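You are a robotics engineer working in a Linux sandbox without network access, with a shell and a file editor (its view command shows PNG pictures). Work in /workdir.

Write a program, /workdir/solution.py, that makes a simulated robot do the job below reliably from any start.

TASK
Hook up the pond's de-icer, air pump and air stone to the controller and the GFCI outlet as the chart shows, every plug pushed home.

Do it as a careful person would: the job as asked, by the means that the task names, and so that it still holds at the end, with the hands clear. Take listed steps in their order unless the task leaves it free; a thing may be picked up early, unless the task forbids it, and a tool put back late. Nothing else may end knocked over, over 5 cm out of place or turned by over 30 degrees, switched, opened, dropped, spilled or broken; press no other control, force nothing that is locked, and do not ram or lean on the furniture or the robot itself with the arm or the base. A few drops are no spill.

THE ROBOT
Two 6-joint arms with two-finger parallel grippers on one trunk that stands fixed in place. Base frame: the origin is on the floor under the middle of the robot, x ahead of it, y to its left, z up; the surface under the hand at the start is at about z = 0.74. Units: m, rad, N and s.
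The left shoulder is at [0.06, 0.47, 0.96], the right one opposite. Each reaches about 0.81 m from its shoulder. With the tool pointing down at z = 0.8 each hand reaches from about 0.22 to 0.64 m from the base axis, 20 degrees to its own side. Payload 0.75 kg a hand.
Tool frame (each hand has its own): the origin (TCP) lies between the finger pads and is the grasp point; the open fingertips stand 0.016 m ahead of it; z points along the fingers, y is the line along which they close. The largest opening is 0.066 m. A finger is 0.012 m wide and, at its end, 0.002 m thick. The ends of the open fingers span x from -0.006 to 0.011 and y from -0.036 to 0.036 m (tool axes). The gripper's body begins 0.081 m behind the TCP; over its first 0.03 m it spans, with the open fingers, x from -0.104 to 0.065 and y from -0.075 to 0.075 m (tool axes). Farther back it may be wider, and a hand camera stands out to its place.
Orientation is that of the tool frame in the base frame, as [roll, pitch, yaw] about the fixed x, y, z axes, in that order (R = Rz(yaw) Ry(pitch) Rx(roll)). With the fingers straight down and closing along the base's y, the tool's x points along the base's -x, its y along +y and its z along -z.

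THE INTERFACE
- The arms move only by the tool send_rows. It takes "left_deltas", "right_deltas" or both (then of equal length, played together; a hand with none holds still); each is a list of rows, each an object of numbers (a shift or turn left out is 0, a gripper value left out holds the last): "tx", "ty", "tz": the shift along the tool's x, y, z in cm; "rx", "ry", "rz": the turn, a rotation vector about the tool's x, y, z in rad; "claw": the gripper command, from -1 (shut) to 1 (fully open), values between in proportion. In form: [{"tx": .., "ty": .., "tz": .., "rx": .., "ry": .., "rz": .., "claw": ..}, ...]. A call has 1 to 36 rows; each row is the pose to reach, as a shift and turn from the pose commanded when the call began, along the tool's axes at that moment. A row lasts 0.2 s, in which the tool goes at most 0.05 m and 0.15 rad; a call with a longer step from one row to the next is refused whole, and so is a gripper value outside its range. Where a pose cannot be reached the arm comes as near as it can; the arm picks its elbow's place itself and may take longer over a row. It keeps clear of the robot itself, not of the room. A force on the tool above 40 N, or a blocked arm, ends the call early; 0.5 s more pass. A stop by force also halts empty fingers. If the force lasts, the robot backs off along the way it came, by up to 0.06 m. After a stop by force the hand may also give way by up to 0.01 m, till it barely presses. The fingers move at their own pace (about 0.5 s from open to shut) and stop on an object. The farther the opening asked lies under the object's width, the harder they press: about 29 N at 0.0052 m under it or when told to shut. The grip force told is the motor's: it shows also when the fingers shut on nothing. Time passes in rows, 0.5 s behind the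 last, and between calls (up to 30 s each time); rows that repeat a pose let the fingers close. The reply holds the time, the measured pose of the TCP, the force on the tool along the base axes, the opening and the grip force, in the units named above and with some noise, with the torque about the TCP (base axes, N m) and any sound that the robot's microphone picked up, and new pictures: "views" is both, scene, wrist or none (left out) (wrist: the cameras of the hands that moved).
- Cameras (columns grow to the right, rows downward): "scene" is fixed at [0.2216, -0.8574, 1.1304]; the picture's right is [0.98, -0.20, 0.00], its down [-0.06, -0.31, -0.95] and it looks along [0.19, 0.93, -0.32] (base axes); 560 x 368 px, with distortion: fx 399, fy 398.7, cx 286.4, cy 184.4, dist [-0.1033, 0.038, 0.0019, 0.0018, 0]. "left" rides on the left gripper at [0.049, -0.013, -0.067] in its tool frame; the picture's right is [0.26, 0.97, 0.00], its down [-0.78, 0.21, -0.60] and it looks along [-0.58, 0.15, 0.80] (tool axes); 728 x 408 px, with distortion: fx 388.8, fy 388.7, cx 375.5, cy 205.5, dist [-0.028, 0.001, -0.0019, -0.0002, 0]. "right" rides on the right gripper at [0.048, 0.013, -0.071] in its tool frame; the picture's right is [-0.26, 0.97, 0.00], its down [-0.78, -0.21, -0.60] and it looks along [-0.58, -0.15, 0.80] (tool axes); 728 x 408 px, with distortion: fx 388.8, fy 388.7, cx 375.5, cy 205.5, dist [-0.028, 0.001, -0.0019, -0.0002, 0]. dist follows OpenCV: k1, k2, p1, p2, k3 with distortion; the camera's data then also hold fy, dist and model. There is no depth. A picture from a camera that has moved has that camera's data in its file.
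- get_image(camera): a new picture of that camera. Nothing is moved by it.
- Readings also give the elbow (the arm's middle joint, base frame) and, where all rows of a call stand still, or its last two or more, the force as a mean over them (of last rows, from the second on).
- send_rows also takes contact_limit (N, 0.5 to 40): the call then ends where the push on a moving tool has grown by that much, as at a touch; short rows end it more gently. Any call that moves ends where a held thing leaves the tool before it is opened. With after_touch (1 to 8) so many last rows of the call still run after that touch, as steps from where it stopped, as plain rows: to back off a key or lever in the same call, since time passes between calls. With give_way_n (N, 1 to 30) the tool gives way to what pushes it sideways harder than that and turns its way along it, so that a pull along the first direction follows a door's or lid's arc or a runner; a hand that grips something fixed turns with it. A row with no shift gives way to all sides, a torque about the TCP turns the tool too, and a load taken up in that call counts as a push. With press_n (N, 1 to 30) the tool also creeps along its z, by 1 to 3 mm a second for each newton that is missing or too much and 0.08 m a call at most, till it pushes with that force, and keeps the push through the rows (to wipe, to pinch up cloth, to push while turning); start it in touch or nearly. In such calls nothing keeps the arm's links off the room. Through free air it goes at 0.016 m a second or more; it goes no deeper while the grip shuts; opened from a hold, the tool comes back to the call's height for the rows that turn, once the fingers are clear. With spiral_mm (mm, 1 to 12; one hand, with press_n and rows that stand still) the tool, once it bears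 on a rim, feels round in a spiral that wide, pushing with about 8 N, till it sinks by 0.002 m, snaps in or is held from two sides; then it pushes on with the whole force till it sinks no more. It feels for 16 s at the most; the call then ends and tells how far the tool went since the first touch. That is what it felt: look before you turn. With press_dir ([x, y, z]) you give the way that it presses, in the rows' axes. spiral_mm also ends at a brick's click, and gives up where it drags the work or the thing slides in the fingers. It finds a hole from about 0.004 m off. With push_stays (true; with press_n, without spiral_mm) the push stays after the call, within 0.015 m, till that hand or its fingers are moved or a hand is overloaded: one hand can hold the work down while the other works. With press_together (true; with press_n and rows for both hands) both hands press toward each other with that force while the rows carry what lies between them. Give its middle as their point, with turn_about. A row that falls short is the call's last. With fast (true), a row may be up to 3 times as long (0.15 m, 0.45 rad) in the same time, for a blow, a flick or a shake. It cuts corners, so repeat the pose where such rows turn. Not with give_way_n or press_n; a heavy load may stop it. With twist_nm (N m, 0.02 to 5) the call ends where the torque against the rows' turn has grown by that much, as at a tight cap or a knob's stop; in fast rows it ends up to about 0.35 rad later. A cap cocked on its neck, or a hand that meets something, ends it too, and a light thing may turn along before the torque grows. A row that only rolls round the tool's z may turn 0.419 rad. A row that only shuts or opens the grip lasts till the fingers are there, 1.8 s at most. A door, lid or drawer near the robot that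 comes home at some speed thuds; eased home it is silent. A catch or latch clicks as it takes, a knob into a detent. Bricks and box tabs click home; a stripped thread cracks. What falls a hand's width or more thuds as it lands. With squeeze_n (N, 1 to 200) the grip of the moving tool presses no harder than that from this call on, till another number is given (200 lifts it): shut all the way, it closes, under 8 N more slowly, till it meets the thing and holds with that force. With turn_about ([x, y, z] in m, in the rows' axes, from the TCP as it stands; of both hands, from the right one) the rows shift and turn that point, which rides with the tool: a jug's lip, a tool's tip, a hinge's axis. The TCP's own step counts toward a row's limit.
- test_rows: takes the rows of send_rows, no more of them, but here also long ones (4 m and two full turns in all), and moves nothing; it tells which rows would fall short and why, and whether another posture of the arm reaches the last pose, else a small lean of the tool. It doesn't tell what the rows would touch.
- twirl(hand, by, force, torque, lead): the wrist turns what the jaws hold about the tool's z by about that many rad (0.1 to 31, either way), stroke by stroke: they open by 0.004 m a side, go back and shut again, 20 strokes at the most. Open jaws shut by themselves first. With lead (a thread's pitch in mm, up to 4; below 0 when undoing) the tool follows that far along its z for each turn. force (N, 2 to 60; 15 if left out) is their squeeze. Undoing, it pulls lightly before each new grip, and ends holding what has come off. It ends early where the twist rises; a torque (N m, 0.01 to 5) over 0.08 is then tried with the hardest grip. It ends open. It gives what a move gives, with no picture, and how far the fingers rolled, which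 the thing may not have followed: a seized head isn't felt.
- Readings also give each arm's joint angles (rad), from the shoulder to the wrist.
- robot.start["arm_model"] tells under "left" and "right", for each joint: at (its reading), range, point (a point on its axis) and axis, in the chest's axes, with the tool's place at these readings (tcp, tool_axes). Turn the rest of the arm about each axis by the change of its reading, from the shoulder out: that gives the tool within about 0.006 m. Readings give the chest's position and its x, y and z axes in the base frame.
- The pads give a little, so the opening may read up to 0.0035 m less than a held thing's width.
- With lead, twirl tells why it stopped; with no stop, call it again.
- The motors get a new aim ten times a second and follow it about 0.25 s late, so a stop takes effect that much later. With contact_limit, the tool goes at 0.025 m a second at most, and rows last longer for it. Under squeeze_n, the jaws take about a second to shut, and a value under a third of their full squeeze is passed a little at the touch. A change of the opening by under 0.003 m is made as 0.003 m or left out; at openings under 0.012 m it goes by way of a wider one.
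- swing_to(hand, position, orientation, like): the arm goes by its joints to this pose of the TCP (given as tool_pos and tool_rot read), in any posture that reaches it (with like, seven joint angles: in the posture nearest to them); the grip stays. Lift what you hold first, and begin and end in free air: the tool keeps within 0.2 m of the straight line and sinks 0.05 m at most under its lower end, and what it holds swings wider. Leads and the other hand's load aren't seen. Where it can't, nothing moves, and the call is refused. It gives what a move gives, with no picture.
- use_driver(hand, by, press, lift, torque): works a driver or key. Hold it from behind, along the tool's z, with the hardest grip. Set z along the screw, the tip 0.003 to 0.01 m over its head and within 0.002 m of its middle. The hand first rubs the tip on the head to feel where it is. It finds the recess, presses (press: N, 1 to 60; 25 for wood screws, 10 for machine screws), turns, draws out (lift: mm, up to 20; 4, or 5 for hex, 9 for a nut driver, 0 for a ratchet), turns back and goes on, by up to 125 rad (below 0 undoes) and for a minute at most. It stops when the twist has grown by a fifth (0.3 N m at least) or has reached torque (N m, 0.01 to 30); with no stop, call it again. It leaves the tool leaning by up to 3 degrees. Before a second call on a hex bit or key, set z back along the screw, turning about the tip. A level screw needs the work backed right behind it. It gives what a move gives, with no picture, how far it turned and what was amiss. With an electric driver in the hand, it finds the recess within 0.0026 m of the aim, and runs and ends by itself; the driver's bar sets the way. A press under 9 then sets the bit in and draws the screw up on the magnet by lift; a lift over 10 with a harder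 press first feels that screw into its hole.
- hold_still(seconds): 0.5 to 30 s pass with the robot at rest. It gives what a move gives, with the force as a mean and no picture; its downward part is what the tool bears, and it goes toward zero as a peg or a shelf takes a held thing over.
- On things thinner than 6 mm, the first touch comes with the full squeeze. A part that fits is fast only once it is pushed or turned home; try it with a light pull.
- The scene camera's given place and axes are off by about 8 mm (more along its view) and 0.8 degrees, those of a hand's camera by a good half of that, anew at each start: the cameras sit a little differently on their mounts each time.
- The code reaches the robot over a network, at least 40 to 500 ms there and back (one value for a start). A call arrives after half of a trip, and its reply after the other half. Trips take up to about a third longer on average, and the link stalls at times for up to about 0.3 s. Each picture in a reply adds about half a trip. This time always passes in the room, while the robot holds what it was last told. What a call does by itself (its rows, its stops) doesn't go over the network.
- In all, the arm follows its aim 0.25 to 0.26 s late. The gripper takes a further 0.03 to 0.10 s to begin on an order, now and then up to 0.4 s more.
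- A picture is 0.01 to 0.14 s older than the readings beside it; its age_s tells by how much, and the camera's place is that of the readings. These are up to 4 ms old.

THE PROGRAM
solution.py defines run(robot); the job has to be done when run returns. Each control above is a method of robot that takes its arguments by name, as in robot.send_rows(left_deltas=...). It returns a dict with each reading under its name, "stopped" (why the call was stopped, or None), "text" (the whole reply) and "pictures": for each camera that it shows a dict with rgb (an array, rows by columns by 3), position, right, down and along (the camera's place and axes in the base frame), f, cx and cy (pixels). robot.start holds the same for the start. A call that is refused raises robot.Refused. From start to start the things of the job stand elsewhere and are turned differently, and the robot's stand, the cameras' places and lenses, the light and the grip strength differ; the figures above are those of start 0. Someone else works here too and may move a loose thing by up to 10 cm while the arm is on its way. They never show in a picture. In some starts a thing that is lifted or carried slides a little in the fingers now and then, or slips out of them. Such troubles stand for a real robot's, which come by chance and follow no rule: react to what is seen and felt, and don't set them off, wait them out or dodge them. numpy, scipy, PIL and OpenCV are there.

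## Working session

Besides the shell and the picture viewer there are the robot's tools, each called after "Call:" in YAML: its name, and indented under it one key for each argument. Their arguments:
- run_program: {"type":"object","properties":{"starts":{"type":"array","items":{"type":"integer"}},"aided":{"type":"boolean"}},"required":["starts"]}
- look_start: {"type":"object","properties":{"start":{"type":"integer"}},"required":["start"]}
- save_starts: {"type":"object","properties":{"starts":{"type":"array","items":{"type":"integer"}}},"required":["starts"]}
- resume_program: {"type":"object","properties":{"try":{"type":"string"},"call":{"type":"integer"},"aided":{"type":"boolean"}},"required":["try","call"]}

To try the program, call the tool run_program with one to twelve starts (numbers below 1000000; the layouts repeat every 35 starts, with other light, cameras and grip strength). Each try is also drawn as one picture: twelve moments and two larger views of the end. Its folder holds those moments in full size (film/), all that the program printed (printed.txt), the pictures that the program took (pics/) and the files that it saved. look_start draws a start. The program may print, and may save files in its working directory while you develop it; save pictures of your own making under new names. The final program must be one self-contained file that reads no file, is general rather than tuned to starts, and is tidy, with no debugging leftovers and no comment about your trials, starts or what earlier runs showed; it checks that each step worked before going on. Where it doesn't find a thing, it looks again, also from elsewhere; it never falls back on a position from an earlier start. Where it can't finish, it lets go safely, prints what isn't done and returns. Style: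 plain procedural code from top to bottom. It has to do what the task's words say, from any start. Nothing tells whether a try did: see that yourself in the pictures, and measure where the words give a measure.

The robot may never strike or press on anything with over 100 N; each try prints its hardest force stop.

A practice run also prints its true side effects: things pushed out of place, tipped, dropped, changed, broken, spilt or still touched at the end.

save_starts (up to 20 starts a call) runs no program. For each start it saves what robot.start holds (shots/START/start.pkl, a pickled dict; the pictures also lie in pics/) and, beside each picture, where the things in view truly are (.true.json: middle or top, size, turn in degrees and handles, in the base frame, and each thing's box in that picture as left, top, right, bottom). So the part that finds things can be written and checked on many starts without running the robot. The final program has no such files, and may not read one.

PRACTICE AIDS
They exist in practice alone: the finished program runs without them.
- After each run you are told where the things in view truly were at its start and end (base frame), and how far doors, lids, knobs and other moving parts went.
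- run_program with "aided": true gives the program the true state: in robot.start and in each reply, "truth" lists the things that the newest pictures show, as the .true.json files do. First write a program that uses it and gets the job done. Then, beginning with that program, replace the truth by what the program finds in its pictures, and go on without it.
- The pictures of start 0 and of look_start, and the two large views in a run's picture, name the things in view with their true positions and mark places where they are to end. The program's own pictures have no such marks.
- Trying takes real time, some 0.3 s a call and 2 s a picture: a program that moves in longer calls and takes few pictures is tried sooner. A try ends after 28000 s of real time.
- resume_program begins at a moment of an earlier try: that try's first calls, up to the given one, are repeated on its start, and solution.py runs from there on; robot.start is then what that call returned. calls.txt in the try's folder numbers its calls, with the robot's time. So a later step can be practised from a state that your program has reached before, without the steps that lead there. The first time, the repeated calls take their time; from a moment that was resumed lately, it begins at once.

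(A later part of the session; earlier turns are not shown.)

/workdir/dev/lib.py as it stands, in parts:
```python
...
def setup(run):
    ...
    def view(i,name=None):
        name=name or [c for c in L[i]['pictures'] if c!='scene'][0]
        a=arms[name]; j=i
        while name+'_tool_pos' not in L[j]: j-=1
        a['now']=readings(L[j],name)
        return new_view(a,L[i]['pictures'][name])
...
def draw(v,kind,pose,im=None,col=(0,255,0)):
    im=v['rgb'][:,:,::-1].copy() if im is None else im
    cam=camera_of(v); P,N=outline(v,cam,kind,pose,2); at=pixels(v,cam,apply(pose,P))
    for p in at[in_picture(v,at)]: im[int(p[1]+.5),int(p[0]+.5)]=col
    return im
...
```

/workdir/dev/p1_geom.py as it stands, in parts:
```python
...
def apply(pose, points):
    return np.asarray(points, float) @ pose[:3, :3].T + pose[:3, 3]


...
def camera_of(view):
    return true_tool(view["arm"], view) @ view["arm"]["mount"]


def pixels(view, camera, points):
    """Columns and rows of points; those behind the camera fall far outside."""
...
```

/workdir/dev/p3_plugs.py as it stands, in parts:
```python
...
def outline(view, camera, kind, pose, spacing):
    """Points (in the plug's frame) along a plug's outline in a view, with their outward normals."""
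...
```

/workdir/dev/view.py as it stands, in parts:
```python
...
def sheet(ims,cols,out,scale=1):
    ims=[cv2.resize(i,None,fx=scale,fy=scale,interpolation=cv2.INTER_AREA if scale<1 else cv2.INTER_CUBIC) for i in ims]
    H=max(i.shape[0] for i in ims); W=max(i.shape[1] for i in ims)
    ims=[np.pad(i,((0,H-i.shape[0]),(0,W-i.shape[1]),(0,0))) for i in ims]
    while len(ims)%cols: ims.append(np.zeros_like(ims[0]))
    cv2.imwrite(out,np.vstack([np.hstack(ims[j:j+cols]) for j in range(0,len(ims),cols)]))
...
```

```bash
cd /workdir && cat dev/p5_act.py dev/logger.py dev/lib.py dev/view.py dev/build.sh
```

```text
# ---------------------------------------------------------------- finding plugs

def mate_of(socket):
    """The socket at the other end of a socket's lead, and the distance between that lead's plugs."""
    for inner, outer, length in LEADS:
        if socket in (inner, outer):
            return (outer if socket == inner else inner), length


def good_plugs(view, site, kind):
    """The poses of the plugs of a kind that clearly show in a view."""
    found = [entry for entry in plugs_in(view, site, kind) if entry[0] > 0.72]
    if found and not is_round(kind):
        rivals = plugs_in(view, site, "mains" if kind == "appliance" else "appliance")
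        found = [(score, pose) for score, pose in found
                 if not any(other > score and apart(pose, there)[0] < 0.025 for other, there in rivals)]
    return found


def note_plugs(site, views):
    """Notes where the survey shows the plug for each socket."""
    for inner, outer, _ in LEADS:
        found = {kind: sorted((entry for view in views for entry in good_plugs(view, site, kind)), key=first, reverse=True)
                 for kind in {KINDS[inner], KINDS[outer]}}
        ends = [pose for _, pose in found[KINDS[inner]][:1]]
        ends += [pose for _, pose in found[KINDS[outer]] if all(apart(pose, end)[0] > 0.05 for end in ends)][:1]
        sockets = [inner, outer] if found[KINDS[inner]] else [outer]
        if KINDS[inner] == KINDS[outer] and ends:
            outward = np.sign(MARKS[outer][1])
            ends.sort(key=lambda pose: outward * pose[1, 3])
        site["loose"].update(zip(sockets, ends))


def use(robot, site, arm):
    """Clears the way for one arm."""
    for other in site["arms"]:
        if other is not arm:
            park(robot, other)


def look_at(robot, site, point, distance, tilt, heading=0.0):
    """A view of a point, from about a distance and between the open fingers of the hand that has it easiest."""
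    options = []
    for arm, turned, tipped, scale in product(site["arms"], (0, -0.5, 0.5), (0, 0.2, 0.4), (1.0, 0.8, 1.3)):
        axes = hand_axes(heading + turned, tilt + tipped)
        pose = frame(point - axes @ (arm["mount"][:3, 3] + scale * distance * np.array([-0.45, 0, 0.89])), axes)
        cost = awkwardness(site, arm, pose, WIDEST) + abs(turned) + 3 * tipped + 4 * abs(scale - 1)
        cost += 0.5 * (apart(tool_now(arm), parking(arm))[0] < 0.04) + 2 * abs(point[1] - arm["shoulder"][1])
        options.append((cost, arm, pose))
    cost, arm, pose = min(options, key=first)
    if cost == np.inf:
        return None
    use(robot, site, arm)
    travel(robot, arm, pose, WIDEST)
    return look(robot, arm)


def find_plug(robot, site, socket):
    """Looks for a socket's plug: first where it should lie, then all over the bench. None if it doesn't show."""
    kind, (mate, length) = KINDS[socket], mate_of(socket)
    front = lying(site, seat_of(site, socket) @ frame((-0.13, 0, 0)), kind)
    expected = site["loose"].get(socket, front)[:3, 3]
    anchor = lying(site, seat_of(site, mate) @ frame((-0.06, 0, 0)), kind)[:3, 3]
    if mate in site["plugged"]:
        expected = anchor + (expected - anchor) * min(1, (length - 0.09) / np.linalg.norm(expected - anchor))
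    sweep = [np.array([x, y, expected[2]]) for x in (0.43, 0.28) for y in np.arange(-0.45, 0.56, 0.2)]
    sweep.sort(key=lambda point: np.linalg.norm(point - expected))
    for number, point in enumerate([expected, expected] + sweep):
        view = look_at(robot, site, point, 0.24 if number == 1 else 0.3, -0.25, -np.sign(point[1]) * (number == 1))
        poses = [pose for _, pose in good_plugs(view, site, kind)] if view else []
        if mate in site["plugged"]:
            poses = [pose for pose in poses if np.linalg.norm(pose[:3, 3] - anchor) < length + 0.05]
        elif mate in site["loose"] and KINDS[mate] == kind and number < 6:
            poses = [pose for pose in poses if np.linalg.norm(pose[:3, 3] - expected) < apart(pose, site["loose"][mate])[0]]
        if poses:
            site["loose"][socket] = poses[0]
            return poses[0]
    return None


# --------------------------------------------------------------- handling plugs

def holding(arm, kind):
    return abs(arm["now"]["width"] - PLUGS[kind][1] + 0.001) < 0.0025


def touch_down(robot, arm, pose):
    """Lowers the tool to about a pose, until the bench holds it up."""
    for depth in np.arange(0.002, 0.013, 0.002):
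        move(robot, arm, frame(-UP * depth) @ pose, pace=0.008, touching=True)
        if tool_now(arm)[2, 3] - pose[2, 3] + depth > 0.0025:
            break


def let_go(robot, arm, kind):
    """Opens the fingers a little and draws the hand back."""
    grip(robot, arm, max(PLUGS[kind][1], arm["now"]["width"]) + 0.009, touching=True)
    move(robot, arm, tool_now(arm) @ frame((0, 0, -0.055)), pace=0.02)


def pick_up(robot, site, kind, plug, way):
    """Picks a lying plug up. Returns its pose in the hand, or None with the hand empty."""
    arm, shape = way["arm"], (way["tilt"], way["lean"], way["along"])
    grasp, hold, opening = grasp_of(kind, plug, *shape)
    use(robot, site, arm)
    travel(robot, arm, hover_over(grasp), opening)
    score, plug = plug_on_bench(look(robot, arm), kind, plug, 0.008)
    grasp = grasp_of(kind, level(plug[:3, 3], np.arctan2(plug[1, 0], plug[0, 0])), *shape)[0]
    if score < 0.6 or awkwardness(site, arm, grasp, opening) == np.inf:
        return None
    above = frame(UP * 0.004) @ grasp @ frame((0, 0, -0.004))
    move(robot, arm, grasp @ frame((0, 0, -0.028)), pace=0.02)
    settle(robot, arm, grasp @ frame((0, 0, -0.028)), 0.0015, 2)
    move(robot, arm, above, pace=0.012)
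    settle(robot, arm, above, 0.0012, 2)
    touch_down(robot, arm, grasp)
    grip(robot, arm, 0, touching=True)
    if holding(arm, kind):
        hold = hold @ frame(((inverse(tool_now(arm) @ hold) @ plug)[0, 3], 0, 0))
        move(robot, arm, tool_now(arm) @ frame((0, 0, -0.03)), pace=0.012)
        seen = plug_in_hand(look(robot, arm), kind, hold) if holding(arm, kind) else None
        if seen is not None:
            return seen
        move(robot, arm, above, pace=0.012)
    let_go(robot, arm, kind)
    return None


def carry(robot, site, arm, hold, target):
    """Takes the held plug away from the devices, over the leads and down to a pose."""
    row, here = site["row"], tool_now(arm) @ hold
    goals = []
    for pose in (here, target):
        x, y, _ = apply(inverse(row), pose[:3, 3])
        goals.append(frame(apply(row, [min(x, -0.085), y, 0.068]), pose[:3, :3]) @ inverse(hold))
    move(robot, arm, *goals, target @ inverse(hold), pace=0.022)


def put_down(robot, site, socket, arm, hold, place):
    """Lays the held plug on the bench."""
    carry(robot, site, arm, hold, frame(UP * 0.012) @ place)
    touch_down(robot, arm, place @ inverse(hold))
    let_go(robot, arm, KINDS[socket])
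    site["loose"][socket] = place


def aim_at(view, site, socket):
    """The seat of a socket, put right by where its mark shows in a view."""
    row, seat = site["row"], seat_of(site, socket)
    seen = measure_mark(view, row, socket, 0.35)
    if seen is None:
        return seat
    camera, middle = camera_of(view), mark_at(row, socket)
    slopes = (pixels(view, camera, middle + 0.001 * row[:3, 1:3].T) - pixels(view, camera, middle)).T / 0.001
    return seat @ frame(np.r_[0, np.linalg.solve(slopes, seen - pixels(view, camera, middle))])


def drive(robot, arm, kind, seat, hold):
    """Pushes the held plug straight along its seat's axis, harder whenever it lags, until it snaps home.
    Returns how deep its nose has got."""
    nose, force = PLUGS[kind][3], 0.0
    arm["snapped"] = False

    def depth():
        return (inverse(seat) @ tool_now(arm) @ hold)[0, 3] + nose

    while force < 33 and not arm["snapped"]:
        before = depth()
        if before > nose + 0.003 or (force > 9 and before < 0.002) or arm["now"]["width"] < 0.003:
            break
        if not push(robot, arm, seat @ frame((before - nose + 0.0015, 0, 0)) @ inverse(hold), seat[:3, 0], force):
            break
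        force += 2.0 if depth() - before < 0.001 else 0.0
    if arm["snapped"]:
        push(robot, arm, seat @ frame((depth() - nose + 0.001, 0, 0)) @ inverse(hold), seat[:3, 0], force)
    reached = depth()
    relax(robot, arm)
    return reached


def plug_in(robot, site, socket, arm, hold):
    """Takes the held plug to its socket and pushes it in. The hand ends empty. Tells whether it snapped home."""
    kind = KINDS[socket]
    nose, roll = PLUGS[kind][3], way_in(site, socket, arm, hold)[1]
    before = rolled(seat_of(site, socket) @ frame((-0.065, 0, 0.003)), roll)
    carry(robot, site, arm, hold, before)
    for left, up in [(0, 0), (0, 0), (0, 1.5), (0, -1.5), (1.5, 0), (-1.5, 0), (0, 3), (0, -3)]:
        if not holding(arm, kind):
            break
        view = look(robot, arm)
        hold = plug_in_hand(view, kind, hold) if plug_in_hand(view, kind, hold) is not None else hold
        cost, roll = way_in(site, socket, arm, hold)
        if cost == np.inf:
            break
        seat = rolled(aim_at(view, site, socket) @ frame((0, left / 1000, up / 1000)), roll)
        for back in (0.012, 0.008, 0.005, 0.003):
            goal = seat @ frame((-nose - back, 0, 0)) @ inverse(hold)
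            move(robot, arm, goal, pace=0.012)
        settle(robot, arm, goal, 0.0005, 5)
        depth = drive(robot, arm, kind, seat, hold)
        if arm["snapped"] or depth > 0.003:
            let_go(robot, arm, kind)
            site["plugged"].add(socket)
            site["loose"].pop(socket, None)
            return arm["snapped"]
        move(robot, arm, before @ inverse(hold), pace=0.015)
    place = rest_for(site, socket, [{"cost": 0, "arm": arm, "hold": hold}])[2]
    if holding(arm, kind) and place is not None:
        put_down(robot, site, socket, arm, hold, place)
    else:
        let_go(robot, arm, kind)
    return False


def connect(robot, site, socket):
    """Finds a socket's plug and plugs it in, laying it down first where it lies awkwardly."""
    kind = KINDS[socket]
    for _ in range(5):
        plug = find_plug(robot, site, socket)
        if plug is None:
            return False
        plug = lying(site, plug, kind)
        grasps = grasps_for(site, kind, plug)
        cost, way = direct_plan(site, socket, grasps)
        place = None
        if cost > 16:
            _, way, place = rest_for(site, socket, grasps)
        if way is None:
            return False
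        hold = pick_up(robot, site, kind, plug, way)
        if hold is not None and place is not None:
            put_down(robot, site, socket, way["arm"], hold, place)
        elif hold is not None:
            home = plug_in(robot, site, socket, way["arm"], hold)
            if socket in site["plugged"]:
                return home
    return False


def run(robot):
    arms = [new_arm(robot.start, name) for name in SIDE]
    row, views = survey(robot, arms)
    site = {"arms": arms, "row": row, "plugged": set(), "loose": {}}
    note_plugs(site, [view for view in views if view["read"][2, 3] > 0.95])
    inner = sorted((lead[0] for lead in LEADS), key=lambda socket: -site["loose"].get(socket, np.eye(4))[0, 3])
    for socket in inner + ["GFCI", "de-icer", "12 V", "stone"]:
        print(socket, connect(robot, site, socket))
    for arm in arms:
        park(robot, arm)


# ---- development only
import pickle, time, traceback
LOG = []
TAG = ['']
NOTES = []
np.set_printoptions(precision=1, suppress=True, linewidth=200)


def say(*a):
    NOTES.append(f'{len(LOG) - 1:4d} ' + ' '.join(str(x) for x in a))


class Spy:
    def __init__(self, robot):
        self.robot, self.Refused, self.start = robot, robot.Refused, robot.start
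        self.keep('start', {}, robot.start)

    def keep(self, name, args, r):
        d = {k: v for k, v in r.items() if k not in ('pictures', 'text')}
        d['pictures'] = {}
        for c, p in (r.get('pictures') or {}).items():
            p = dict(p)
            p['png'] = cv2.imencode('.png', np.asarray(p.pop('rgb'))[:, :, ::-1])[1].tobytes()
            d['pictures'][c] = p
        d.update(call=name, args=args, tag=TAG[0], marks=[])
        LOG.append(d)
        odd = {k: v for k, v in r.items() if (k in ('stopped', 'heard') or 'reach' in k or 'short' in k) and v}
        if odd: say('   !!', odd)
        return r

    def __getattr__(self, name):
        return lambda **k: self.keep(name, k, getattr(self.robot, name)(**k))


def _p(p):
    return None if p is None else f'{p[:3, 3] * 1e3} h{np.degrees(np.arctan2(p[1, 0], p[0, 0])):.0f} p{np.degrees(np.arcsin(p[2, 0])):.1f}'


def _h(h):
    return None if h is None else f'{h[:3, 3] * 1e3} tilt{np.degrees(np.arcsin(h[2, 0])):.1f} yaw{np.degrees(np.arcsin(h[1, 0])):.1f}'


def _way(w):
    return None if w is None else f"{w['arm']['name']} " + ' '.join(f'{k}{np.degrees(w[k]):.0f}' for k in ('tilt', 'lean') if k in w) + f" along{w.get('along', 0) * 1e3:.0f} c{w['cost']:.1f}"


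DEPTH = []


def spy(name, after=None, before=None, only_under=None):
    if name not in globals(): return
    f = globals()[name]
    def g(*a, **k):
        on = only_under is None or (DEPTH and DEPTH[-1] in only_under)
        if before and on: before(*a, **k)
        DEPTH.append(name)
        try: r = f(*a, **k)
        finally: DEPTH.pop()
        if after and on: after(r, *a, **k)
        return r
    globals()[name] = g


def _mark(kind, pose):
    if pose is not None: LOG[-1]['marks'].append((kind, pose))


def _cal(r, arms, views):
    say('cal', None if r[0] is None else _p(r[0]), [sum(s[0]['arm'] is a for s in r[1]) for a in arms], [(np.degrees(a['offsets']), a['mount'][:3, 3] * 1e3) for a in arms])
    pickle.dump((r[0], [(a['offsets'], a['mount'], a['wood'], a['shade']) for a in arms]), open('cal.pkl', 'wb'))


def _rel(arm, seat, hold):
    return (inverse(seat) @ tool_now(arm) @ hold)[:3, 3] * 1e3


STEPS = []
spy('calibrate', _cal)
spy('find_fingers', lambda r, a, v: r or say('FINGERS NOT FITTED', a['name']))
spy('note_plugs', lambda r, site, v: [say('  loose', k, _p(p)) for k, p in site['loose'].items()])
spy('connect', lambda r, robot, site, socket, *a: say('=>', socket, r, f"t={LOG[-1].get('time_s')}"), lambda robot, site, socket, *a: (TAG.__setitem__(0, socket), say('==', socket)))
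spy('good_plugs', lambda r, view, site, kind: ([_mark(kind, p) for s, p in r], say('  sees', view['arm']['name'], [f'{s:.2f} {_p(p)}' for s, p in r[:3]])), only_under=['find_plug'])
spy('find_plug')
spy('plugs_in')
spy('rest_for', lambda r, *a: say('  rest', f'{r[0]:.1f}', _way(r[1]), _p(r[2])))
spy('direct_plan', lambda r, *a: say('  direct', f'{r[0]:.1f}', _way(r[1])), only_under=['connect'])
spy('pick_up', lambda r, *a: say('  picked', _h(r)))
spy('plug_on_bench', lambda r, view, kind, pose, *a: (_mark(kind, r[1]), say('  hover', f'{r[0]:.2f}', _p(r[1]), 'moved', (r[1] - pose)[:3, 3] * 1e3)), only_under=['pick_up'])
spy('touch_down', lambda r, robot, arm, pose: say('  touch', (tool_now(arm) - pose)[:3, 3] * 1e3, arm['now']['force']))
spy('grip', lambda r, robot, arm, opening, **k: opening == 0 and say('  grip', r))
spy('best_match', lambda r, *a: STEPS.append(f'{r[0]:.2f}{r[1][[0, 2, 4]] * [1e3, 1e3, 57]}'), only_under=['plug_in_hand'])
spy('fit_plug', lambda r, *a: STEPS.append(f'share{r[1]:.2f}'), only_under=['plug_in_hand'])
spy('plug_in_hand', lambda r, view, kind, hold, *a: (r is None or _mark(kind, true_tool(view['arm'], view) @ r), say('  in hand', _h(hold), '->', _h(r), ' '.join(STEPS))), lambda *a: STEPS.clear())
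spy('aim_at', lambda r, view, site, socket: say('  aim', (inverse(seat_of(site, socket)) @ r)[1:3, 3] * 1e3))
spy('push', lambda r, robot, arm, pose, way, force: STEPS.append(f"{force:.0f}:{_rel(arm, *CUR)[0]:.1f}/{-arm['now']['force'][0]:.0f}"))
CUR = []
spy('drive', lambda r, robot, arm, kind, seat, hold, *a: say('  drive', ' '.join(STEPS), 'end', _rel(arm, seat, hold), 'snap' if arm['snapped'] else 'NO SNAP'),
    lambda robot, arm, kind, seat, hold, *a: (STEPS.clear(), CUR.__setitem__(slice(None), (seat, hold)), say('  start', _rel(arm, seat, hold), 'q', arm['now']['q'])))
spy('put_down', lambda r, *a: say('  put down'))
_run = run


def run(robot):
    t = time.process_time()
    try:
        _run(Spy(robot))
    except Exception:
        say(traceback.format_exc()); print(traceback.format_exc()[-600:])
    finally:
        say('cpu', round(time.process_time() - t))
        pickle.dump(LOG, open('log.pkl', 'wb'))
        open('notes.txt', 'w').write('\n'.join(NOTES) + '\n')
import sys, pickle, time
from itertools import product
sys.path.insert(0,'/workdir/dev')
import glob
for f in sorted(glob.glob('/workdir/dev/p[1-9]_*.py')): exec(open(f).read())
from view import load, sheet
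np.set_printoptions(precision=2, suppress=True, linewidth=170)
D=np.radians
def setup(run):
    L=load(run)
    arms={n:new_arm(L[0],n) for n in SIDE}
    row,cal=pickle.load(open(f'/workdir/runs/{run}/cal.pkl','rb'))
    if run=='005_start0': row[2,3]-=0.004
    for a,c in zip(arms.values(),cal):
        a['offsets'],a['mount'],a['wood'],a['shade']=c[:4]
    def view(i,name=None):
        name=name or [c for c in L[i]['pictures'] if c!='scene'][0]
        a=arms[name]; j=i
        while name+'_tool_pos' not in L[j]: j-=1
        a['now']=readings(L[j],name)
        return new_view(a,L[i]['pictures'][name])
    return L,arms,row,view
def draw(v,kind,pose,im=None,col=(0,255,0)):
    im=v['rgb'][:,:,::-1].copy() if im is None else im
    cam=camera_of(v); P,N=outline(v,cam,kind,pose,2); at=pixels(v,cam,apply(pose,P))
    for p in at[in_picture(v,at)]: im[int(p[1]+.5),int(p[0]+.5)]=col
    return im
def head(p): return np.degrees(np.arctan2(p[1,0],p[0,0]))
import pickle, cv2, numpy as np, sys
def load(run):
    L=pickle.load(open(f'/workdir/runs/{run}/log.pkl','rb'))
    for d in L:
        for c,p in d['pictures'].items():
            if 'png' in p: p['rgb']=cv2.imdecode(np.frombuffer(p['png'],np.uint8),1)[:,:,::-1].copy()
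    return L
def sheet(ims,cols,out,scale=1):
    ims=[cv2.resize(i,None,fx=scale,fy=scale,interpolation=cv2.INTER_AREA if scale<1 else cv2.INTER_CUBIC) for i in ims]
    H=max(i.shape[0] for i in ims); W=max(i.shape[1] for i in ims)
    ims=[np.pad(i,((0,H-i.shape[0]),(0,W-i.shape[1]),(0,0))) for i in ims]
    while len(ims)%cols: ims.append(np.zeros_like(ims[0]))
    cv2.imwrite(out,np.vstack([np.hstack(ims[j:j+cols]) for j in range(0,len(ims),cols)]))
if __name__=='__main__':
    L=load(sys.argv[1]); ims=[]
    for i in map(int,sys.argv[4:]):
        for c,p in L[i]['pictures'].items():
            im=(p['rgb'][::-1,::-1,::-1] if c!='scene' else p['rgb'][:,:,::-1]).copy()
            cv2.putText(im,f"{i} {L[i]['tag']}",(5,18),0,.6,(0,255,255),1); ims.append(im)
    sheet(ims,int(sys.argv[2]),'/workdir/tmp/v.png',float(sys.argv[3]))
#!/bin/bash
# build.sh [final]
cd /workdir/dev
if [ "$1" = final ]; then cat p[1-9]_*.py > ../solution.py; else cat p[1-9]_*.py logger.py > ../solution.py; fi
python3 -m py_compile ../solution.py && wc -l ../solution.py
```

Call:
run_program:
  starts: [0]
  aided: true

```text
start 0: the program ran to its end; ended at 977 s after 532 calls; force stops 1, the hardest at 47 N; side effects: none; picture: runs/009_start0/film.png
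truly, at the start (base frame, m): red lead middle [0.404, 0.309, 0.744]; red plug middle [0.418, 0.525, 0.749], turned 0.0 degrees; red plug middle [0.416, 0.093, 0.749], turned 180.0 degrees; black lead middle [0.466, 0.3, 0.744]; black plug middle [0.478, 0.487, 0.752], turned -3.0 degrees; black plug middle [0.461, 0.117, 0.749], turned 177.0 degrees; blue hose middle [0.263, -0.134, 0.743]; blue plug middle [0.234, 0.035, 0.747], turned 13.0 degrees; blue plug middle [0.314, -0.299, 0.747], turned -167.0 degrees; yellow lead middle [0.48, -0.218, 0.743]; yellow plug middle [0.475, -0.054, 0.746], turned 3.0 degrees; yellow plug middle [0.491, -0.383, 0.746], turned -177.0 degrees
truly, at the end (base frame, m): red lead middle [0.389, 0.233, 0.763]; red plug middle [0.491, 0.355, 0.79], turned -90.0 degrees; red plug middle [0.486, 0.105, 0.779], turned -89.0 degrees; black lead middle [0.363, 0.131, 0.753]; black plug middle [0.374, 0.287, 0.752], turned -36.0 degrees; black plug middle [0.491, 0.05, 0.778], turned -90.0 degrees; blue hose middle [0.343, -0.12, 0.751]; blue plug middle [0.486, -0.15, 0.773], turned -89.0 degrees; blue plug middle [0.218, -0.196, 0.747], turned 136.0 degrees; yellow lead middle [0.402, -0.057, 0.759]; yellow plug middle [0.49, -0.005, 0.778], turned -90.0 degrees; yellow plug middle [0.49, -0.1, 0.775], turned -90.0 degrees
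PUMP True
POWER True
HEATER False
AIR False
GFCI False
de-icer True
12 V True
stone False
```

```bash
cd /workdir && cat runs/009_start0/notes.txt | cut -c1-330
```

```text
  40 cal [510.3  50.8 738.7] h0 p0.0 [21, 21] [(array([-0.8, -0.2,  0.3,  2. , -1.5,  1. ]), array([ 50. , -13.1, -83.1])), (array([ 0.3,  0.3, -0.1, -0.4, -2.2,  0.1]), array([ 45.4,  13.2, -63.8]))]
  40   loose HEATER [421.9  94.6 747.4] h-90 p-0.1
  40   loose de-icer [421.6 524.2 747.6] h90 p-0.0
  40   loose POWER [466.7 118.5 747.8] h-91 p0.0
  40   loose GFCI [480.9 483.7 750.9] h89 p0.0
  40   loose PUMP [480.6 -53.  745. ] h93 p-0.0
  40   loose 12 V [ 497.7 -381.6  744.8] h-87 p0.0
  40   loose AIR [240.8  32.4 745.8] h104 p0.0
  40   loose stone [ 319.  -298.1  746.5] h-76 p-0.1
  40 == PUMP
  42   sees right ['1.00 [480.2 -53.3 745.3] h93 p-0.0', '1.00 [480.2 -53.3 745.3] h93 p-0.0', '1.00 [ 498.  -383.6  744.3] h-87 p-0.1']
  42   direct 7.5 right tilt20 lean-20 along-3 c2.4
  44   hover 1.00 [480.9 -50.3 744. ] h93 p0.0 moved [ 0.7  3.  -1.1]
  51   touch [1.1 1.3 3. ] [-5.7 -5.1  3.5]
  52   grip 0.0117
  54   in hand [ 2.3  0.  14.1] tilt20.0 yaw0.0 -> [ 3.8 -0.  15.7] tilt20.8 yaw0.6 0.93[-2.   0.   2.3] 0.94[-2.  -1.  -3.4] share0.74
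  54   picked [ 3.8 -0.  15.7] tilt20.8 yaw0.6
  57   in hand [ 3.8 -0.  15.7] tilt20.8 yaw0.6 -> [ 3.7 -0.1 16.3] tilt19.8 yaw0.9 1.00[-2.   0.  -2.3] 1.00[-3.  1. -0.] share0.85
  57   in hand [ 3.8 -0.  15.7] tilt20.8 yaw0.6 -> [ 3.7 -0.1 16.3] tilt19.8 yaw0.9 1.00[-2.   0.  -2.3] 1.00[-3.  1. -0.] share0.85
  57   aim [ 0.6 -0.2]
  66   start [-12.8   0.9   2.1] q [ 0.9  0.9  1.  -0.2  0.9  1. ]
  81    !! {'heard': 'snap'}
  83   drive 0:-10.8/1 0:-9.1/6 0:-8.5/7 2:-7.0/4 2:-6.7/8 4:-5.6/7 4:-5.3/8 6:-5.1/13 8:-4.0/15 8:-3.6/18 10:-3.3/11 12:-3.1/18 14:-1.4/13 14:-1.1/17 16:1.3/21 16:1.5/24 end [ 1.3  0.4 -0.3] snap
  85 => PUMP True t=158.0
  85 == POWER
  89   sees left ['0.75 [482.8 482.8 747.8] h87 p0.0', '0.75 [483.  482.8 747.8] h87 p0.0']
  89   direct 4.5 left tilt20 lean-5 along-3 c0.2
  91   hover 0.56 [478.8 483.2 747.7] h93 p-0.1 moved [-4.   0.4 -0. ]
  91   picked None
  94   sees left []
  96   sees left []
  98   sees left []
 100   sees left []
 102   sees left []
 104   sees left []
 106   sees left []
 108   sees left ['0.89 [466.2 118.9 747.7] h-92 p0.0', '0.89 [466.2 118.9 747.7] h-92 p-0.0']
 108   direct 8.9 left tilt15 lean10 along-3 c3.2
 110   hover 0.63 [467.2 117.9 747.5] h-92 p-0.2 moved [ 1.  -1.  -0.1]
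 113   touch [0.1 0.7 2.5] [-9.1  8.7 11.3]
 114   grip 0.0213
 116   in hand [0.2 0.  9.2] tilt15.0 yaw0.0 -> [ 0.4 -0.   9.1] tilt15.3 yaw-0.1 0.95[-1.   0.  -2.3] 0.98[ 2.  -3.  -6.8] share0.97
 116   picked [ 0.4 -0.   9.1] tilt15.3 yaw-0.1
 119   in hand [ 0.4 -0.   9.1] tilt15.3 yaw-0.1 -> [ 0.4 -0.1  9.1] tilt15.4 yaw-0.5 0.88[ 0.   0.  -2.3] 0.96[-0.  -2.  -6.8] share0.95
 119   in hand [ 0.4 -0.   9.1] tilt15.3 yaw-0.1 -> [ 0.4 -0.1  9.1] tilt15.4 yaw-0.5 0.88[ 0.   0.  -2.3] 0.96[-0.  -2.  -6.8] share0.95
 119   aim [-0.2  0.4]
 127   start [-14.8  -0.    0.4] q [ 0.9  0.9  1.  -0.3  1.1  1. ]
 134   drive 0:-14.4/5 2:-11.5/8 2:-11.7/11 4:-11.5/10 6:-11.5/13 8:-11.5/15 end [-11.6  -5.    7.7] NO SNAP
 136   in hand [ 0.4 -0.1  9.1] tilt15.4 yaw-0.5 -> [ 1.2 -0.   8.6] tilt14.1 yaw-0.2 0.81[0. 0. 0.] 0.89[ 2.  -3.  -6.8] share0.88
 136   in hand [ 0.4 -0.1  9.1] tilt15.4 yaw-0.5 -> [ 1.2 -0.   8.6] tilt14.1 yaw-0.2 0.81[0. 0. 0.] 0.89[ 2.  -3.  -6.8] share0.88
 136   aim [-0.3  0.2]
 145   start [-14.9  -0.5  -1.1] q [ 0.9  1.   1.  -0.2  1.1  0.9]
 161    !! {'heard': 'snap'}
 163   drive 0:-13.6/5 0:-13.2/5 2:-12.1/10 2:-11.2/8 4:-10.1/4 4:-9.8/9 6:-9.1/14 8:-7.0/8 8:-6.8/14 10:-6.6/15 12:-6.5/14 14:-5.2/14 14:-5.0/22 16:-4.7/24 18:-4.6/25 20:-1.5/20 20:-0.6/25 end [-0.4 -0.3  0.5] snap
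 165 => POWER True t=296.9
 165 == HEATER
 168   sees left ['0.99 [421.7  94.2 747.3] h-90 p0.0', '0.99 [421.7  94.2 747.3] h-90 p0.0']
 168   direct 3.8 left tilt20 lean0 along-3 c0.0
 170   hover 1.00 [422.   93.8 747.8] h-90 p-0.1 moved [ 0.2 -0.3  0.1]
 177   touch [1.8 0.3 0.9] [-6.7  7.   8.8]
 178   grip 0.0165
 180   in hand [0.7 0.  9.3] tilt20.0 yaw0.0 -> [1.  0.1 9.8] tilt20.2 yaw-0.5 0.81[-2.  0.  0.] 0.86[ 1. -2. -0.] share0.75
 180   picked [1.  0.1 9.8] tilt20.2 yaw-0.5
 183   in hand [1.  0.1 9.8] tilt20.2 yaw-0.5 -> [ 0.9  0.1 10.2] tilt19.8 yaw-0.8 0.88[-2.   0.   2.3] 0.95[-3.   2.  -3.4] share0.75
 183   in hand [1.  0.1 9.8] tilt20.2 yaw-0.5 -> [ 0.9  0.1 10.2] tilt19.8 yaw-0.8 0.88[-2.   0.   2.3] 0.95[-3.   2.  -3.4] share0.75
 183   aim [-0.1  0.4]
 192   start [-15.1  -0.1  -0.1] q [ 0.8  0.8  1.4 -0.4  0.8  1. ]
 200   drive 0:-13.6/5 0:-11.9/6 0:-11.1/5 2:-11.3/8 4:-11.3/9 6:-11.3/10 8:-11.3/10 end [-11.3  -3.9   1.4] NO SNAP
 202   in hand [ 0.9  0.1 10.2] tilt19.8 yaw-0.8 -> [ 0.8  0.2 10.3] tilt18.9 yaw-0.7 0.90[0.  0.  2.3] 0.96[-3.  3. -0.] share0.75
 202   in hand [ 0.9  0.1 10.2] tilt19.8 yaw-0.8 -> [ 0.8  0.2 10.3] tilt18.9 yaw-0.7 0.90[0.  0.  2.3] 0.96[-3.  3. -0.] share0.75
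 202   aim [-0.2  0.4]
 210   start [-15.    0.5  -0. ] q [ 0.8  0.8  1.3 -0.4  0.8  1. ]
 232   drive 0:-15.0/4 2:-11.1/5 2:-9.1/2 2:-8.8/7 4:-8.0/10 6:-7.2/7 8:-7.0/11 10:-6.7/9 12:-6.1/13 14:-5.2/18 16:-5.2/19 18:-4.8/23 20:-4.5/21 22:-4.4/22 24:-4.1/28 26:-3.1/30 26:-2.3/30 28:-0.9/29 28:0.5/29 28:0.9/28 30:4.0/29 end [ 4.5 -0.5  3.3] NO SNAP
 234 => HEATER False t=404.0
 234 == AIR
 237   sees left ['1.00 [240.1  33.6 746.4] h103 p0.0', '1.00 [240.1  33.6 746.4] h103 p0.0']
 237   direct 3.2 right tilt20 lean0 along-3 c0.0
 240   hover 1.00 [239.8  35.2 747.9] h103 p-0.1 moved [-0.3  1.6  1.7]
 245    !! {'right hand out of reach, approached as far as the arm can': "row 2 (row 2: the arm would meet the robot's body; short by 0.007 m and 0.0 rad)"}
 245   touch [ 3.9 -1.2  8.2] [ 1.1 -3.1  2.9]
 246   grip 0.0132
 248   in hand [-1.2  0.  11.6] tilt20.0 yaw0.0 -> [ 1.3 -0.3 19.7] tilt18.9 yaw-1.1 0.35[-1.   0.   2.3] 0.92[-1.  -7.  10.3] share0.85
 248   picked [ 1.3 -0.3 19.7] tilt18.9 yaw-1.1
 251   in hand [ 1.3 -0.3 19.7] tilt18.9 yaw-1.1 -> [ 1.2 -0.3 19.8] tilt18.7 yaw-0.9 0.94[-1.   0.   2.3] 0.95[ 3. -2. -0.] share0.87
 251   in hand [ 1.3 -0.3 19.7] tilt18.9 yaw-1.1 -> [ 1.2 -0.3 19.8] tilt18.7 yaw-0.9 0.94[-1.   0.   2.3] 0.95[ 3. -2. -0.] share0.87
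 251   aim [ 0.7 -0.1]
 260   start [-15.8   0.   -0.7] q [ 0.7  0.7  1.5 -0.3  0.7  1. ]
 268   drive 0:-16.7/3 2:-12.8/5 2:-11.8/7 2:-11.8/8 4:-11.7/10 6:-11.7/10 8:-11.6/13 end [-12.7  -3.    1.8] NO SNAP
 270   in hand [ 1.2 -0.3 19.8] tilt18.7 yaw-0.9 -> [ 1.2 -0.3 19.9] tilt17.9 yaw-0.7 0.93[-1.   0.   2.3] 0.95[ 2.  -2.  -3.4] share0.84
 270   in hand [ 1.2 -0.3 19.8] tilt18.7 yaw-0.9 -> [ 1.2 -0.3 19.9] tilt17.9 yaw-0.7 0.93[-1.   0.   2.3] 0.95[ 2.  -2.  -3.4] share0.84
 270   aim [ 0.8 -0.4]
 279   start [-14.7   2.1   1.2] q [ 0.7  0.7  1.5 -0.3  0.8  0.9]
 294    !! {'stopped': 'stopped in row 2 (right hand): the held thing left the tool; the commanded pose is now the measured one'}
 295   drive 0:-12.9/5 0:-11.8/5 0:-10.7/4 0:-10.2/4 2:-9.7/7 4:-9.1/8 6:-8.7/6 8:-7.8/10 10:-5.9/10 10:-5.3/12 12:-5.2/18 14:-4.4/21 16:-4.0/20 18:-3.8/21 20:13.3/-1 end [ 13.  -11.1   7.8] NO SNAP
 297 => AIR False t=507.0
 297 == GFCI
 301   sees left []
 303   sees left []
 305   sees left []
 307   sees left []
 309   sees left ['0.76 [366.2 282.7 750.7] h-125 p-0.0', '0.76 [366.2 282.7 750.7] h-125 p-0.0', '0.72 [366.5 283.4 750.7] h-125 p-0.0']
 309   direct 3.0 left tilt20 lean0 along-3 c0.0
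 311   hover 0.44 [365.5 280.3 750.6] h-118 p-0.0 moved [-0.7 -2.4 -0.1]
 311   picked None
 314   sees left []
 316   sees left []
 318   sees left []
 320   sees left ['0.79 [365.6 282.4 750.8] h-123 p-0.0', '0.79 [365.6 282.4 750.8] h-123 p-0.0']
 320   direct 3.0 left tilt20 lean0 along-3 c0.0
 322   hover 0.56 [365.9 280.4 750.6] h-118 p-0.0 moved [ 0.3 -1.9 -0.1]
 322   picked None
 325   sees left []
 327   sees left []
 329   sees left []
 331   sees left ['0.77 [365.7 282.6 750.7] h-123 p-0.0', '0.77 [365.7 282.6 750.7] h-123 p-0.0', '0.72 [366.8 284.7 750.7] h-123 p-0.0']
 331   direct 3.0 left tilt20 lean0 along-3 c0.0
 333   hover 0.55 [365.4 280.3 750.5] h-118 p-0.0 moved [-0.3 -2.3 -0.2]
 333   picked None
 336   sees left []
 338   sees left []
 340   sees left []
 342   sees left ['0.78 [365.5 282.8 750.7] h-125 p-0.0', '0.78 [365.4 282.7 750.7] h-125 p-0.0']
 342   direct 3.0 left tilt20 lean0 along-3 c0.0
 344   hover 0.55 [365.4 280.4 750.7] h-118 p-0.0 moved [-0.1 -2.4  0.1]
 344   picked None
 347   sees left []
 349   sees left []
 351   sees left []
 353   sees left ['0.75 [365.9 283.1 750.7] h-127 p-0.0', '0.75 [365.9 283.1 750.7] h-127 p-0.0']
 353   direct 3.0 left tilt20 lean0 along-3 c0.0
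 355   hover 0.49 [365.5 280.9 750.8] h-118 p-0.0 moved [-0.4 -2.2  0.2]
 355   picked None
 355 => GFCI False t=None
 355 == de-icer
 358   sees left ['1.00 [406.5 449.2 748.1] h74 p-0.1', '1.00 [406.5 449.2 748.1] h74 p-0.1']
 358   direct 1.4 left tilt20 lean0 along-3 c0.0
 360   hover 1.00 [407.1 450.5 748.5] h74 p0.1 moved [0.6 1.3 0.9]
 366   touch [1.  0.1 1.3] [-5.2  0.3  7.5]
 367   grip 0.0165
 369   in hand [0.8 0.  9.2] tilt20.0 yaw0.0 -> [1.7 0.1 9.5] tilt20.4 yaw0.5 0.98[0.  0.  2.3] 0.98[-2. -0. -0.] share0.70
 369   picked [1.7 0.1 9.5] tilt20.4 yaw0.5
 371   in hand [1.7 0.1 9.5] tilt20.4 yaw0.5 -> [1.5 0.1 9.9] tilt19.8 yaw0.6 0.98[-2.   0.   2.3] 0.99[-0.   1.  10.3] share0.70
 371   in hand [1.7 0.1 9.5] tilt20.4 yaw0.5 -> [1.5 0.1 9.9] tilt19.8 yaw0.6 0.98[-2.   0.   2.3] 0.99[-0.   1.  10.3] share0.70
 371   aim [-0.6  0.9]
 376   start [-14.8   0.1   0.1] q [ 0.3  0.4  2.  -0.3  0.4  0.5]
 391    !! {'heard': 'snap'}
 393   drive 0:-13.5/4 0:-13.0/5 2:-11.1/6 2:-9.9/9 2:-9.7/9 4:-8.9/10 6:-8.1/12 8:-6.4/12 8:-5.7/16 10:-5.3/19 12:-4.8/21 14:-4.3/23 16:-4.0/24 18:-1.7/21 18:-0.1/22 18:0.1/26 end [-0.   0.1  0.6] snap
 395 => de-icer True t=709.8
 395 == 12 V
 399   sees right ['0.99 [ 411.9 -244.   745.8] h-67 p-0.1', '0.99 [ 411.9 -244.   745.7] h-67 p-0.1']
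 399   direct 3.7 right tilt20 lean0 along-3 c0.0
 401   hover 1.00 [ 412.7 -244.5  745.2] h-67 p-0.4 moved [ 0.8 -0.5  0. ]
 407   touch [-0.3  0.3  0.4] [-4.9 -2.7 12.7]
 408   grip 0.0117
 410   in hand [-0.5  0.  12.3] tilt20.0 yaw0.0 -> [ 0.3 -0.1 12.6] tilt20.5 yaw-0.7 0.93[-2.   0.   2.3] 0.96[-0.  -2.   3.4] share0.77
 410   picked [ 0.3 -0.1 12.6] tilt20.5 yaw-0.7
 412   in hand [ 0.3 -0.1 12.6] tilt20.5 yaw-0.7 -> [ 0.2 -0.1 12.7] tilt19.9 yaw-0.5 0.99[-1.   0.   2.3] 1.00[ 3. -2. -0.] share0.93
 412   in hand [ 0.3 -0.1 12.6] tilt20.5 yaw-0.7 -> [ 0.2 -0.1 12.7] tilt19.9 yaw-0.5 0.99[-1.   0.   2.3] 1.00[ 3. -2. -0.] share0.93
 412   aim [ 0.6 -0.2]
 417   start [-12.8   0.3  -0.1] q [ 0.8  0.8  1.3 -0.3  0.8  1. ]
 430    !! {'heard': 'snap'}
 432   drive 0:-12.2/4 2:-8.2/6 2:-6.6/9 2:-6.4/10 4:-5.7/9 6:-5.4/11 8:-4.6/16 10:-3.6/19 12:-3.1/17 14:-2.8/21 16:-2.2/22 18:-1.3/24 20:1.4/26 20:1.8/26 end [1.6 0.2 0.5] snap
 434 => 12 V True t=775.8
 434 == stone
 437   sees right []
 439   sees right []
 441   sees right ['1.00 [ 228.1 -197.4  746.8] h-132 p-0.1', '1.00 [ 228.1 -197.4  746.8] h-132 p-0.1']
 441   direct 2.7 right tilt20 lean10 along-3 c0.7
 444   hover 1.00 [ 228.  -196.5  748. ] h-132 p0.1 moved [-0.1  0.8  1.8]
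 448    !! {'right hand out of reach, approached as far as the arm can': "row 3 (row 3: the arm would meet the robot's body; short by 0.007 m and 0.017 rad)"}
 449    !! {'right hand out of reach, approached as far as the arm can': "row 1 (row 1: the arm would meet the robot's body; short by 0.01 m and 0.017 rad)"}
 450    !! {'right hand out of reach, approached as far as the arm can': "row 1 (row 1: the arm would meet the robot's body; short by 0.01 m and 0.017 rad)"}
 451    !! {'right hand out of reach, approached as far as the arm can': "row 1 (row 1: the arm would meet the robot's body; short by 0.007 m and 0.0 rad)"}
 451   touch [ 3.3  7.9 13.4] [1.1 3.9 6.1]
 452   grip 0.0
 454   picked None
 458   sees right ['1.00 [ 228.8 -197.1  746.8] h-132 p-0.0', '1.00 [ 228.8 -197.1  746.8] h-132 p-0.0']
 458   direct 2.8 right tilt20 lean10 along-3 c0.7
 461   hover 1.00 [ 227.8 -197.1  747.4] h-132 p0.1 moved [-0.9 -0.   1.2]
 463    !! {'right hand out of reach, approached as far as the arm can': "row 3 (row 3: the arm would meet the robot's body; short by 0.006 m and 0.017 rad)"}
 465    !! {'right hand out of reach, approached as far as the arm can': "row 1 (row 1: the arm would meet the robot's body; short by 0.008 m and 0.017 rad)"}
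 466    !! {'right hand out of reach, approached as far as the arm can': "row 1 (row 1: the arm would meet the robot's body; short by 0.005 m and 0.017 rad)"}
 466   touch [ 2.5  8.7 12.8] [-3.4 -2.3 10.3]
 467   grip 0.0
 469   picked None
 473   sees right ['1.00 [ 228.6 -197.1  746.7] h-132 p-0.0', '1.00 [ 228.6 -197.1  746.7] h-132 p-0.0']
 473   direct 2.8 right tilt20 lean10 along-3 c0.7
 476   hover 1.00 [ 228.1 -196.9  747.7] h-132 p-0.0 moved [-0.5  0.2  1.6]
 479    !! {'right hand out of reach, approached as far as the arm can': "row 3 (row 3: the arm would meet the robot's body; short by 0.005 m and 0.017 rad)"}
 480    !! {'right hand out of reach, approached as far as the arm can': "row 3 (row 3: the arm would meet the robot's body; short by 0.004 m and 0.0 rad)"}
 482    !! {'right hand out of reach, approached as far as the arm can': "row 1 (row 1: the arm would meet the robot's body; short by 0.006 m and 0.0 rad)"}
 482   touch [ 0.4  5.7 13.5] [2.8 3.8 5. ]
 483   grip 0.0
 485   picked None
 489   sees right ['1.00 [ 228.9 -197.2  746.8] h-132 p-0.1', '1.00 [ 228.9 -197.2  746.8] h-132 p-0.1']
 489   direct 2.8 right tilt20 lean10 along-3 c0.7
 492   hover 1.00 [ 228.1 -197.   747.7] h-132 p0.1 moved [-0.8  0.2  1.5]
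 495    !! {'right hand out of reach, approached as far as the arm can': "row 3 (row 3: the arm would meet the robot's body; short by 0.007 m and 0.017 rad)"}
 496    !! {'right hand out of reach, approached as far as the arm can': "row 2 (row 2: the arm would meet the robot's body; short by 0.004 m and 0.017 rad)"}
 498   touch [1.8 9.  7.6] [-3.2 -1.  33.1]
 499    !! {'stopped': "stopped in row 1 (right hand): the force on the tool passed its limit at 47 N (the readings are from after the stop) (hand on the robot's body); the commanded pose is now the measured one"}
 499   grip 0.0162
 501   in hand [-9.7  0.  16.3] tilt20.0 yaw0.0 -> [-0.8  0.1 37.8] tilt43.8 yaw-1.1 -0.10[ 0.   0.  -2.3] 0.60[-14.   -8.   34.2] share0.53
 501   picked [-0.8  0.1 37.8] tilt43.8 yaw-1.1
 505   in hand [-0.8  0.1 37.8] tilt43.8 yaw-1.1 -> None 0.03[ 2.   0.  -2.3] 0.56[14.   5.  23.9] share0.36
 505   aim [1.1 0.8]
 514   start [-15.9   0.2   0. ] q [ 0.7  0.5  2.1 -1.6  0.6  2.1]
 528   drive 0:-15.8/4 2:-13.7/3 2:-11.7/3 2:-9.5/3 2:-7.8/3 2:-6.5/3 2:-5.5/2 2:-3.5/3 2:-1.6/3 2:-0.1/4 2:1.2/3 2:2.2/3 4:5.7/3 end [ 5.3 -3.3 -0.8] NO SNAP
 530 => stone False t=971.9
 532 cpu 49
```

View /workdir/runs/009_start0/film.png

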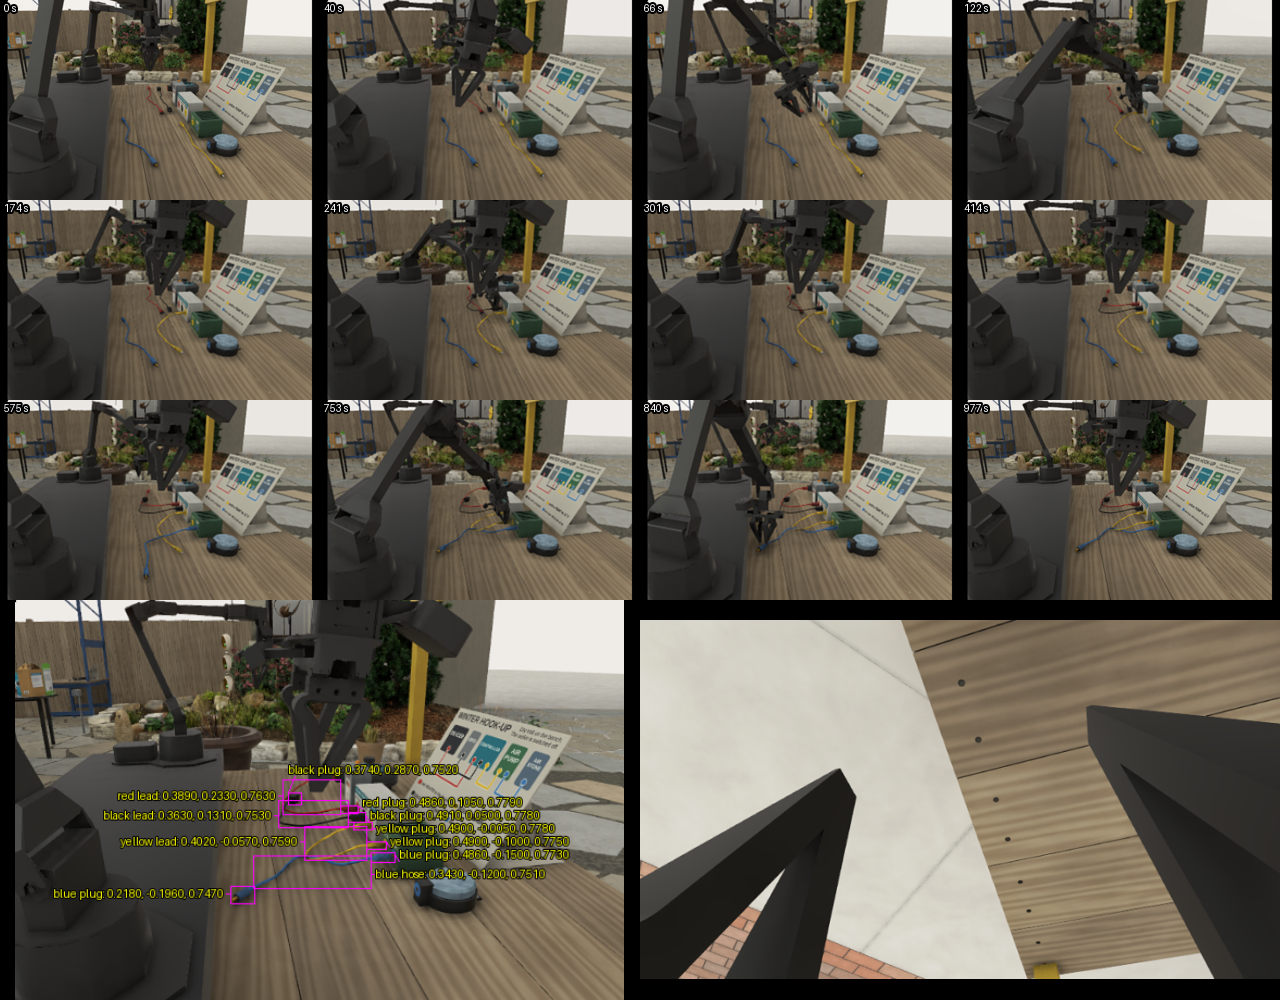

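```bash
cd /workdir && cat > dev/marks.py <<'EOF'
# marks.py RUN cols half idx... : crops round the logged marks
import sys; sys.path.insert(0,'/workdir/dev')
from lib import *
run=sys.argv[1]; L,arms,row,view=setup(run); ims=[]; half=int(sys.argv[3])
for i in map(int,sys.argv[4:]):
    v=view(i); raw=v['rgb'][:,:,::-1].copy()
    raw=np.uint8(255*(raw/255.)**0.7)
    if not L[i]['marks'] or half==0:
        im=raw.copy()
        for k,p in L[i]['marks']: draw(v,k,p,im)
        im=im[::-1,::-1].copy()
        if half: im=cv2.resize(im,(420,236),interpolation=cv2.INTER_AREA)
    else:
        k,p=L[i]['marks'][0]; cam=camera_of(v); c=pixels(v,cam,p[:3,3]); s=420/(2*half)
        M=np.array([[-s,0,210+s*c[0]],[0,-s,210+s*c[1]]]); im=cv2.warpAffine(raw,M,(420,420),flags=cv2.INTER_CUBIC)
        P,N=outline(v,cam,k,p,2); at=pixels(v,cam,apply(p,P))@M[:,:2].T+M[:,2]
        for a in at: cv2.circle(im,(int(a[0]+.5),int(a[1]+.5)),1,(0,255,0),-1)
    cv2.putText(im,f"{i} {L[i]['tag']}",(5,18),0,.6,(0,255,255),1); ims.append(im)
sheet(ims,int(sys.argv[2]),'/workdir/tmp/v.png')
EOF
OMP_NUM_THREADS=1 python3 dev/marks.py 009_start0 3 70 87 89 91 108 110 309 311 320 322; ls -la runs/009_start0 | head -20; head -5 runs/009_start0/calls.txt | cut -c1-200
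```

```text
total 42976
drwxr-xr-x  4 agent agent     4096 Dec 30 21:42 .
drwxr-xr-x 11 agent agent     4096 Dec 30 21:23 ..
-rw-r--r--  1 agent agent   595050 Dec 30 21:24 cal.pkl
-rw-r--r--  1 agent agent    11544 Jan  1  1970 calls.txt
drwxr-xr-x  2 agent agent     4096 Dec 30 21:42 film
-rw-r--r--  1 agent agent  1564929 Jan  1  1970 film.png
-rw-r--r--  1 agent agent 41718534 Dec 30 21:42 log.pkl
-rw-r--r--  1 agent agent    14860 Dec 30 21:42 notes.txt
drwxr-xr-x  2 agent agent    12288 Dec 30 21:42 pics
-rw-r--r--  1 agent agent       90 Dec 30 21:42 printed.txt
-rw-r--r--  1 agent agent    59306 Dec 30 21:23 solution.py
1 3.0 s send_rows
2 6.4 s send_rows
3 8.1 s send_rows
4 8.4 s get_image
5 10.9 s send_rowsTraceback (most recent call last):
  File "/workdir/dev/marks.py", line 6, in <module>
    v=view(i); raw=v['rgb'][:,:,::-1].copy()
  File "/workdir/dev/lib.py", line 17, in view
    name=name or [c for c in L[i]['pictures'] if c!='scene'][0]
                 ~~~~~~~~~~~~~~~~~~~~~~~~~~~~~~~~~~~~~~~~~~~^^^
IndexError: list index out of range
```

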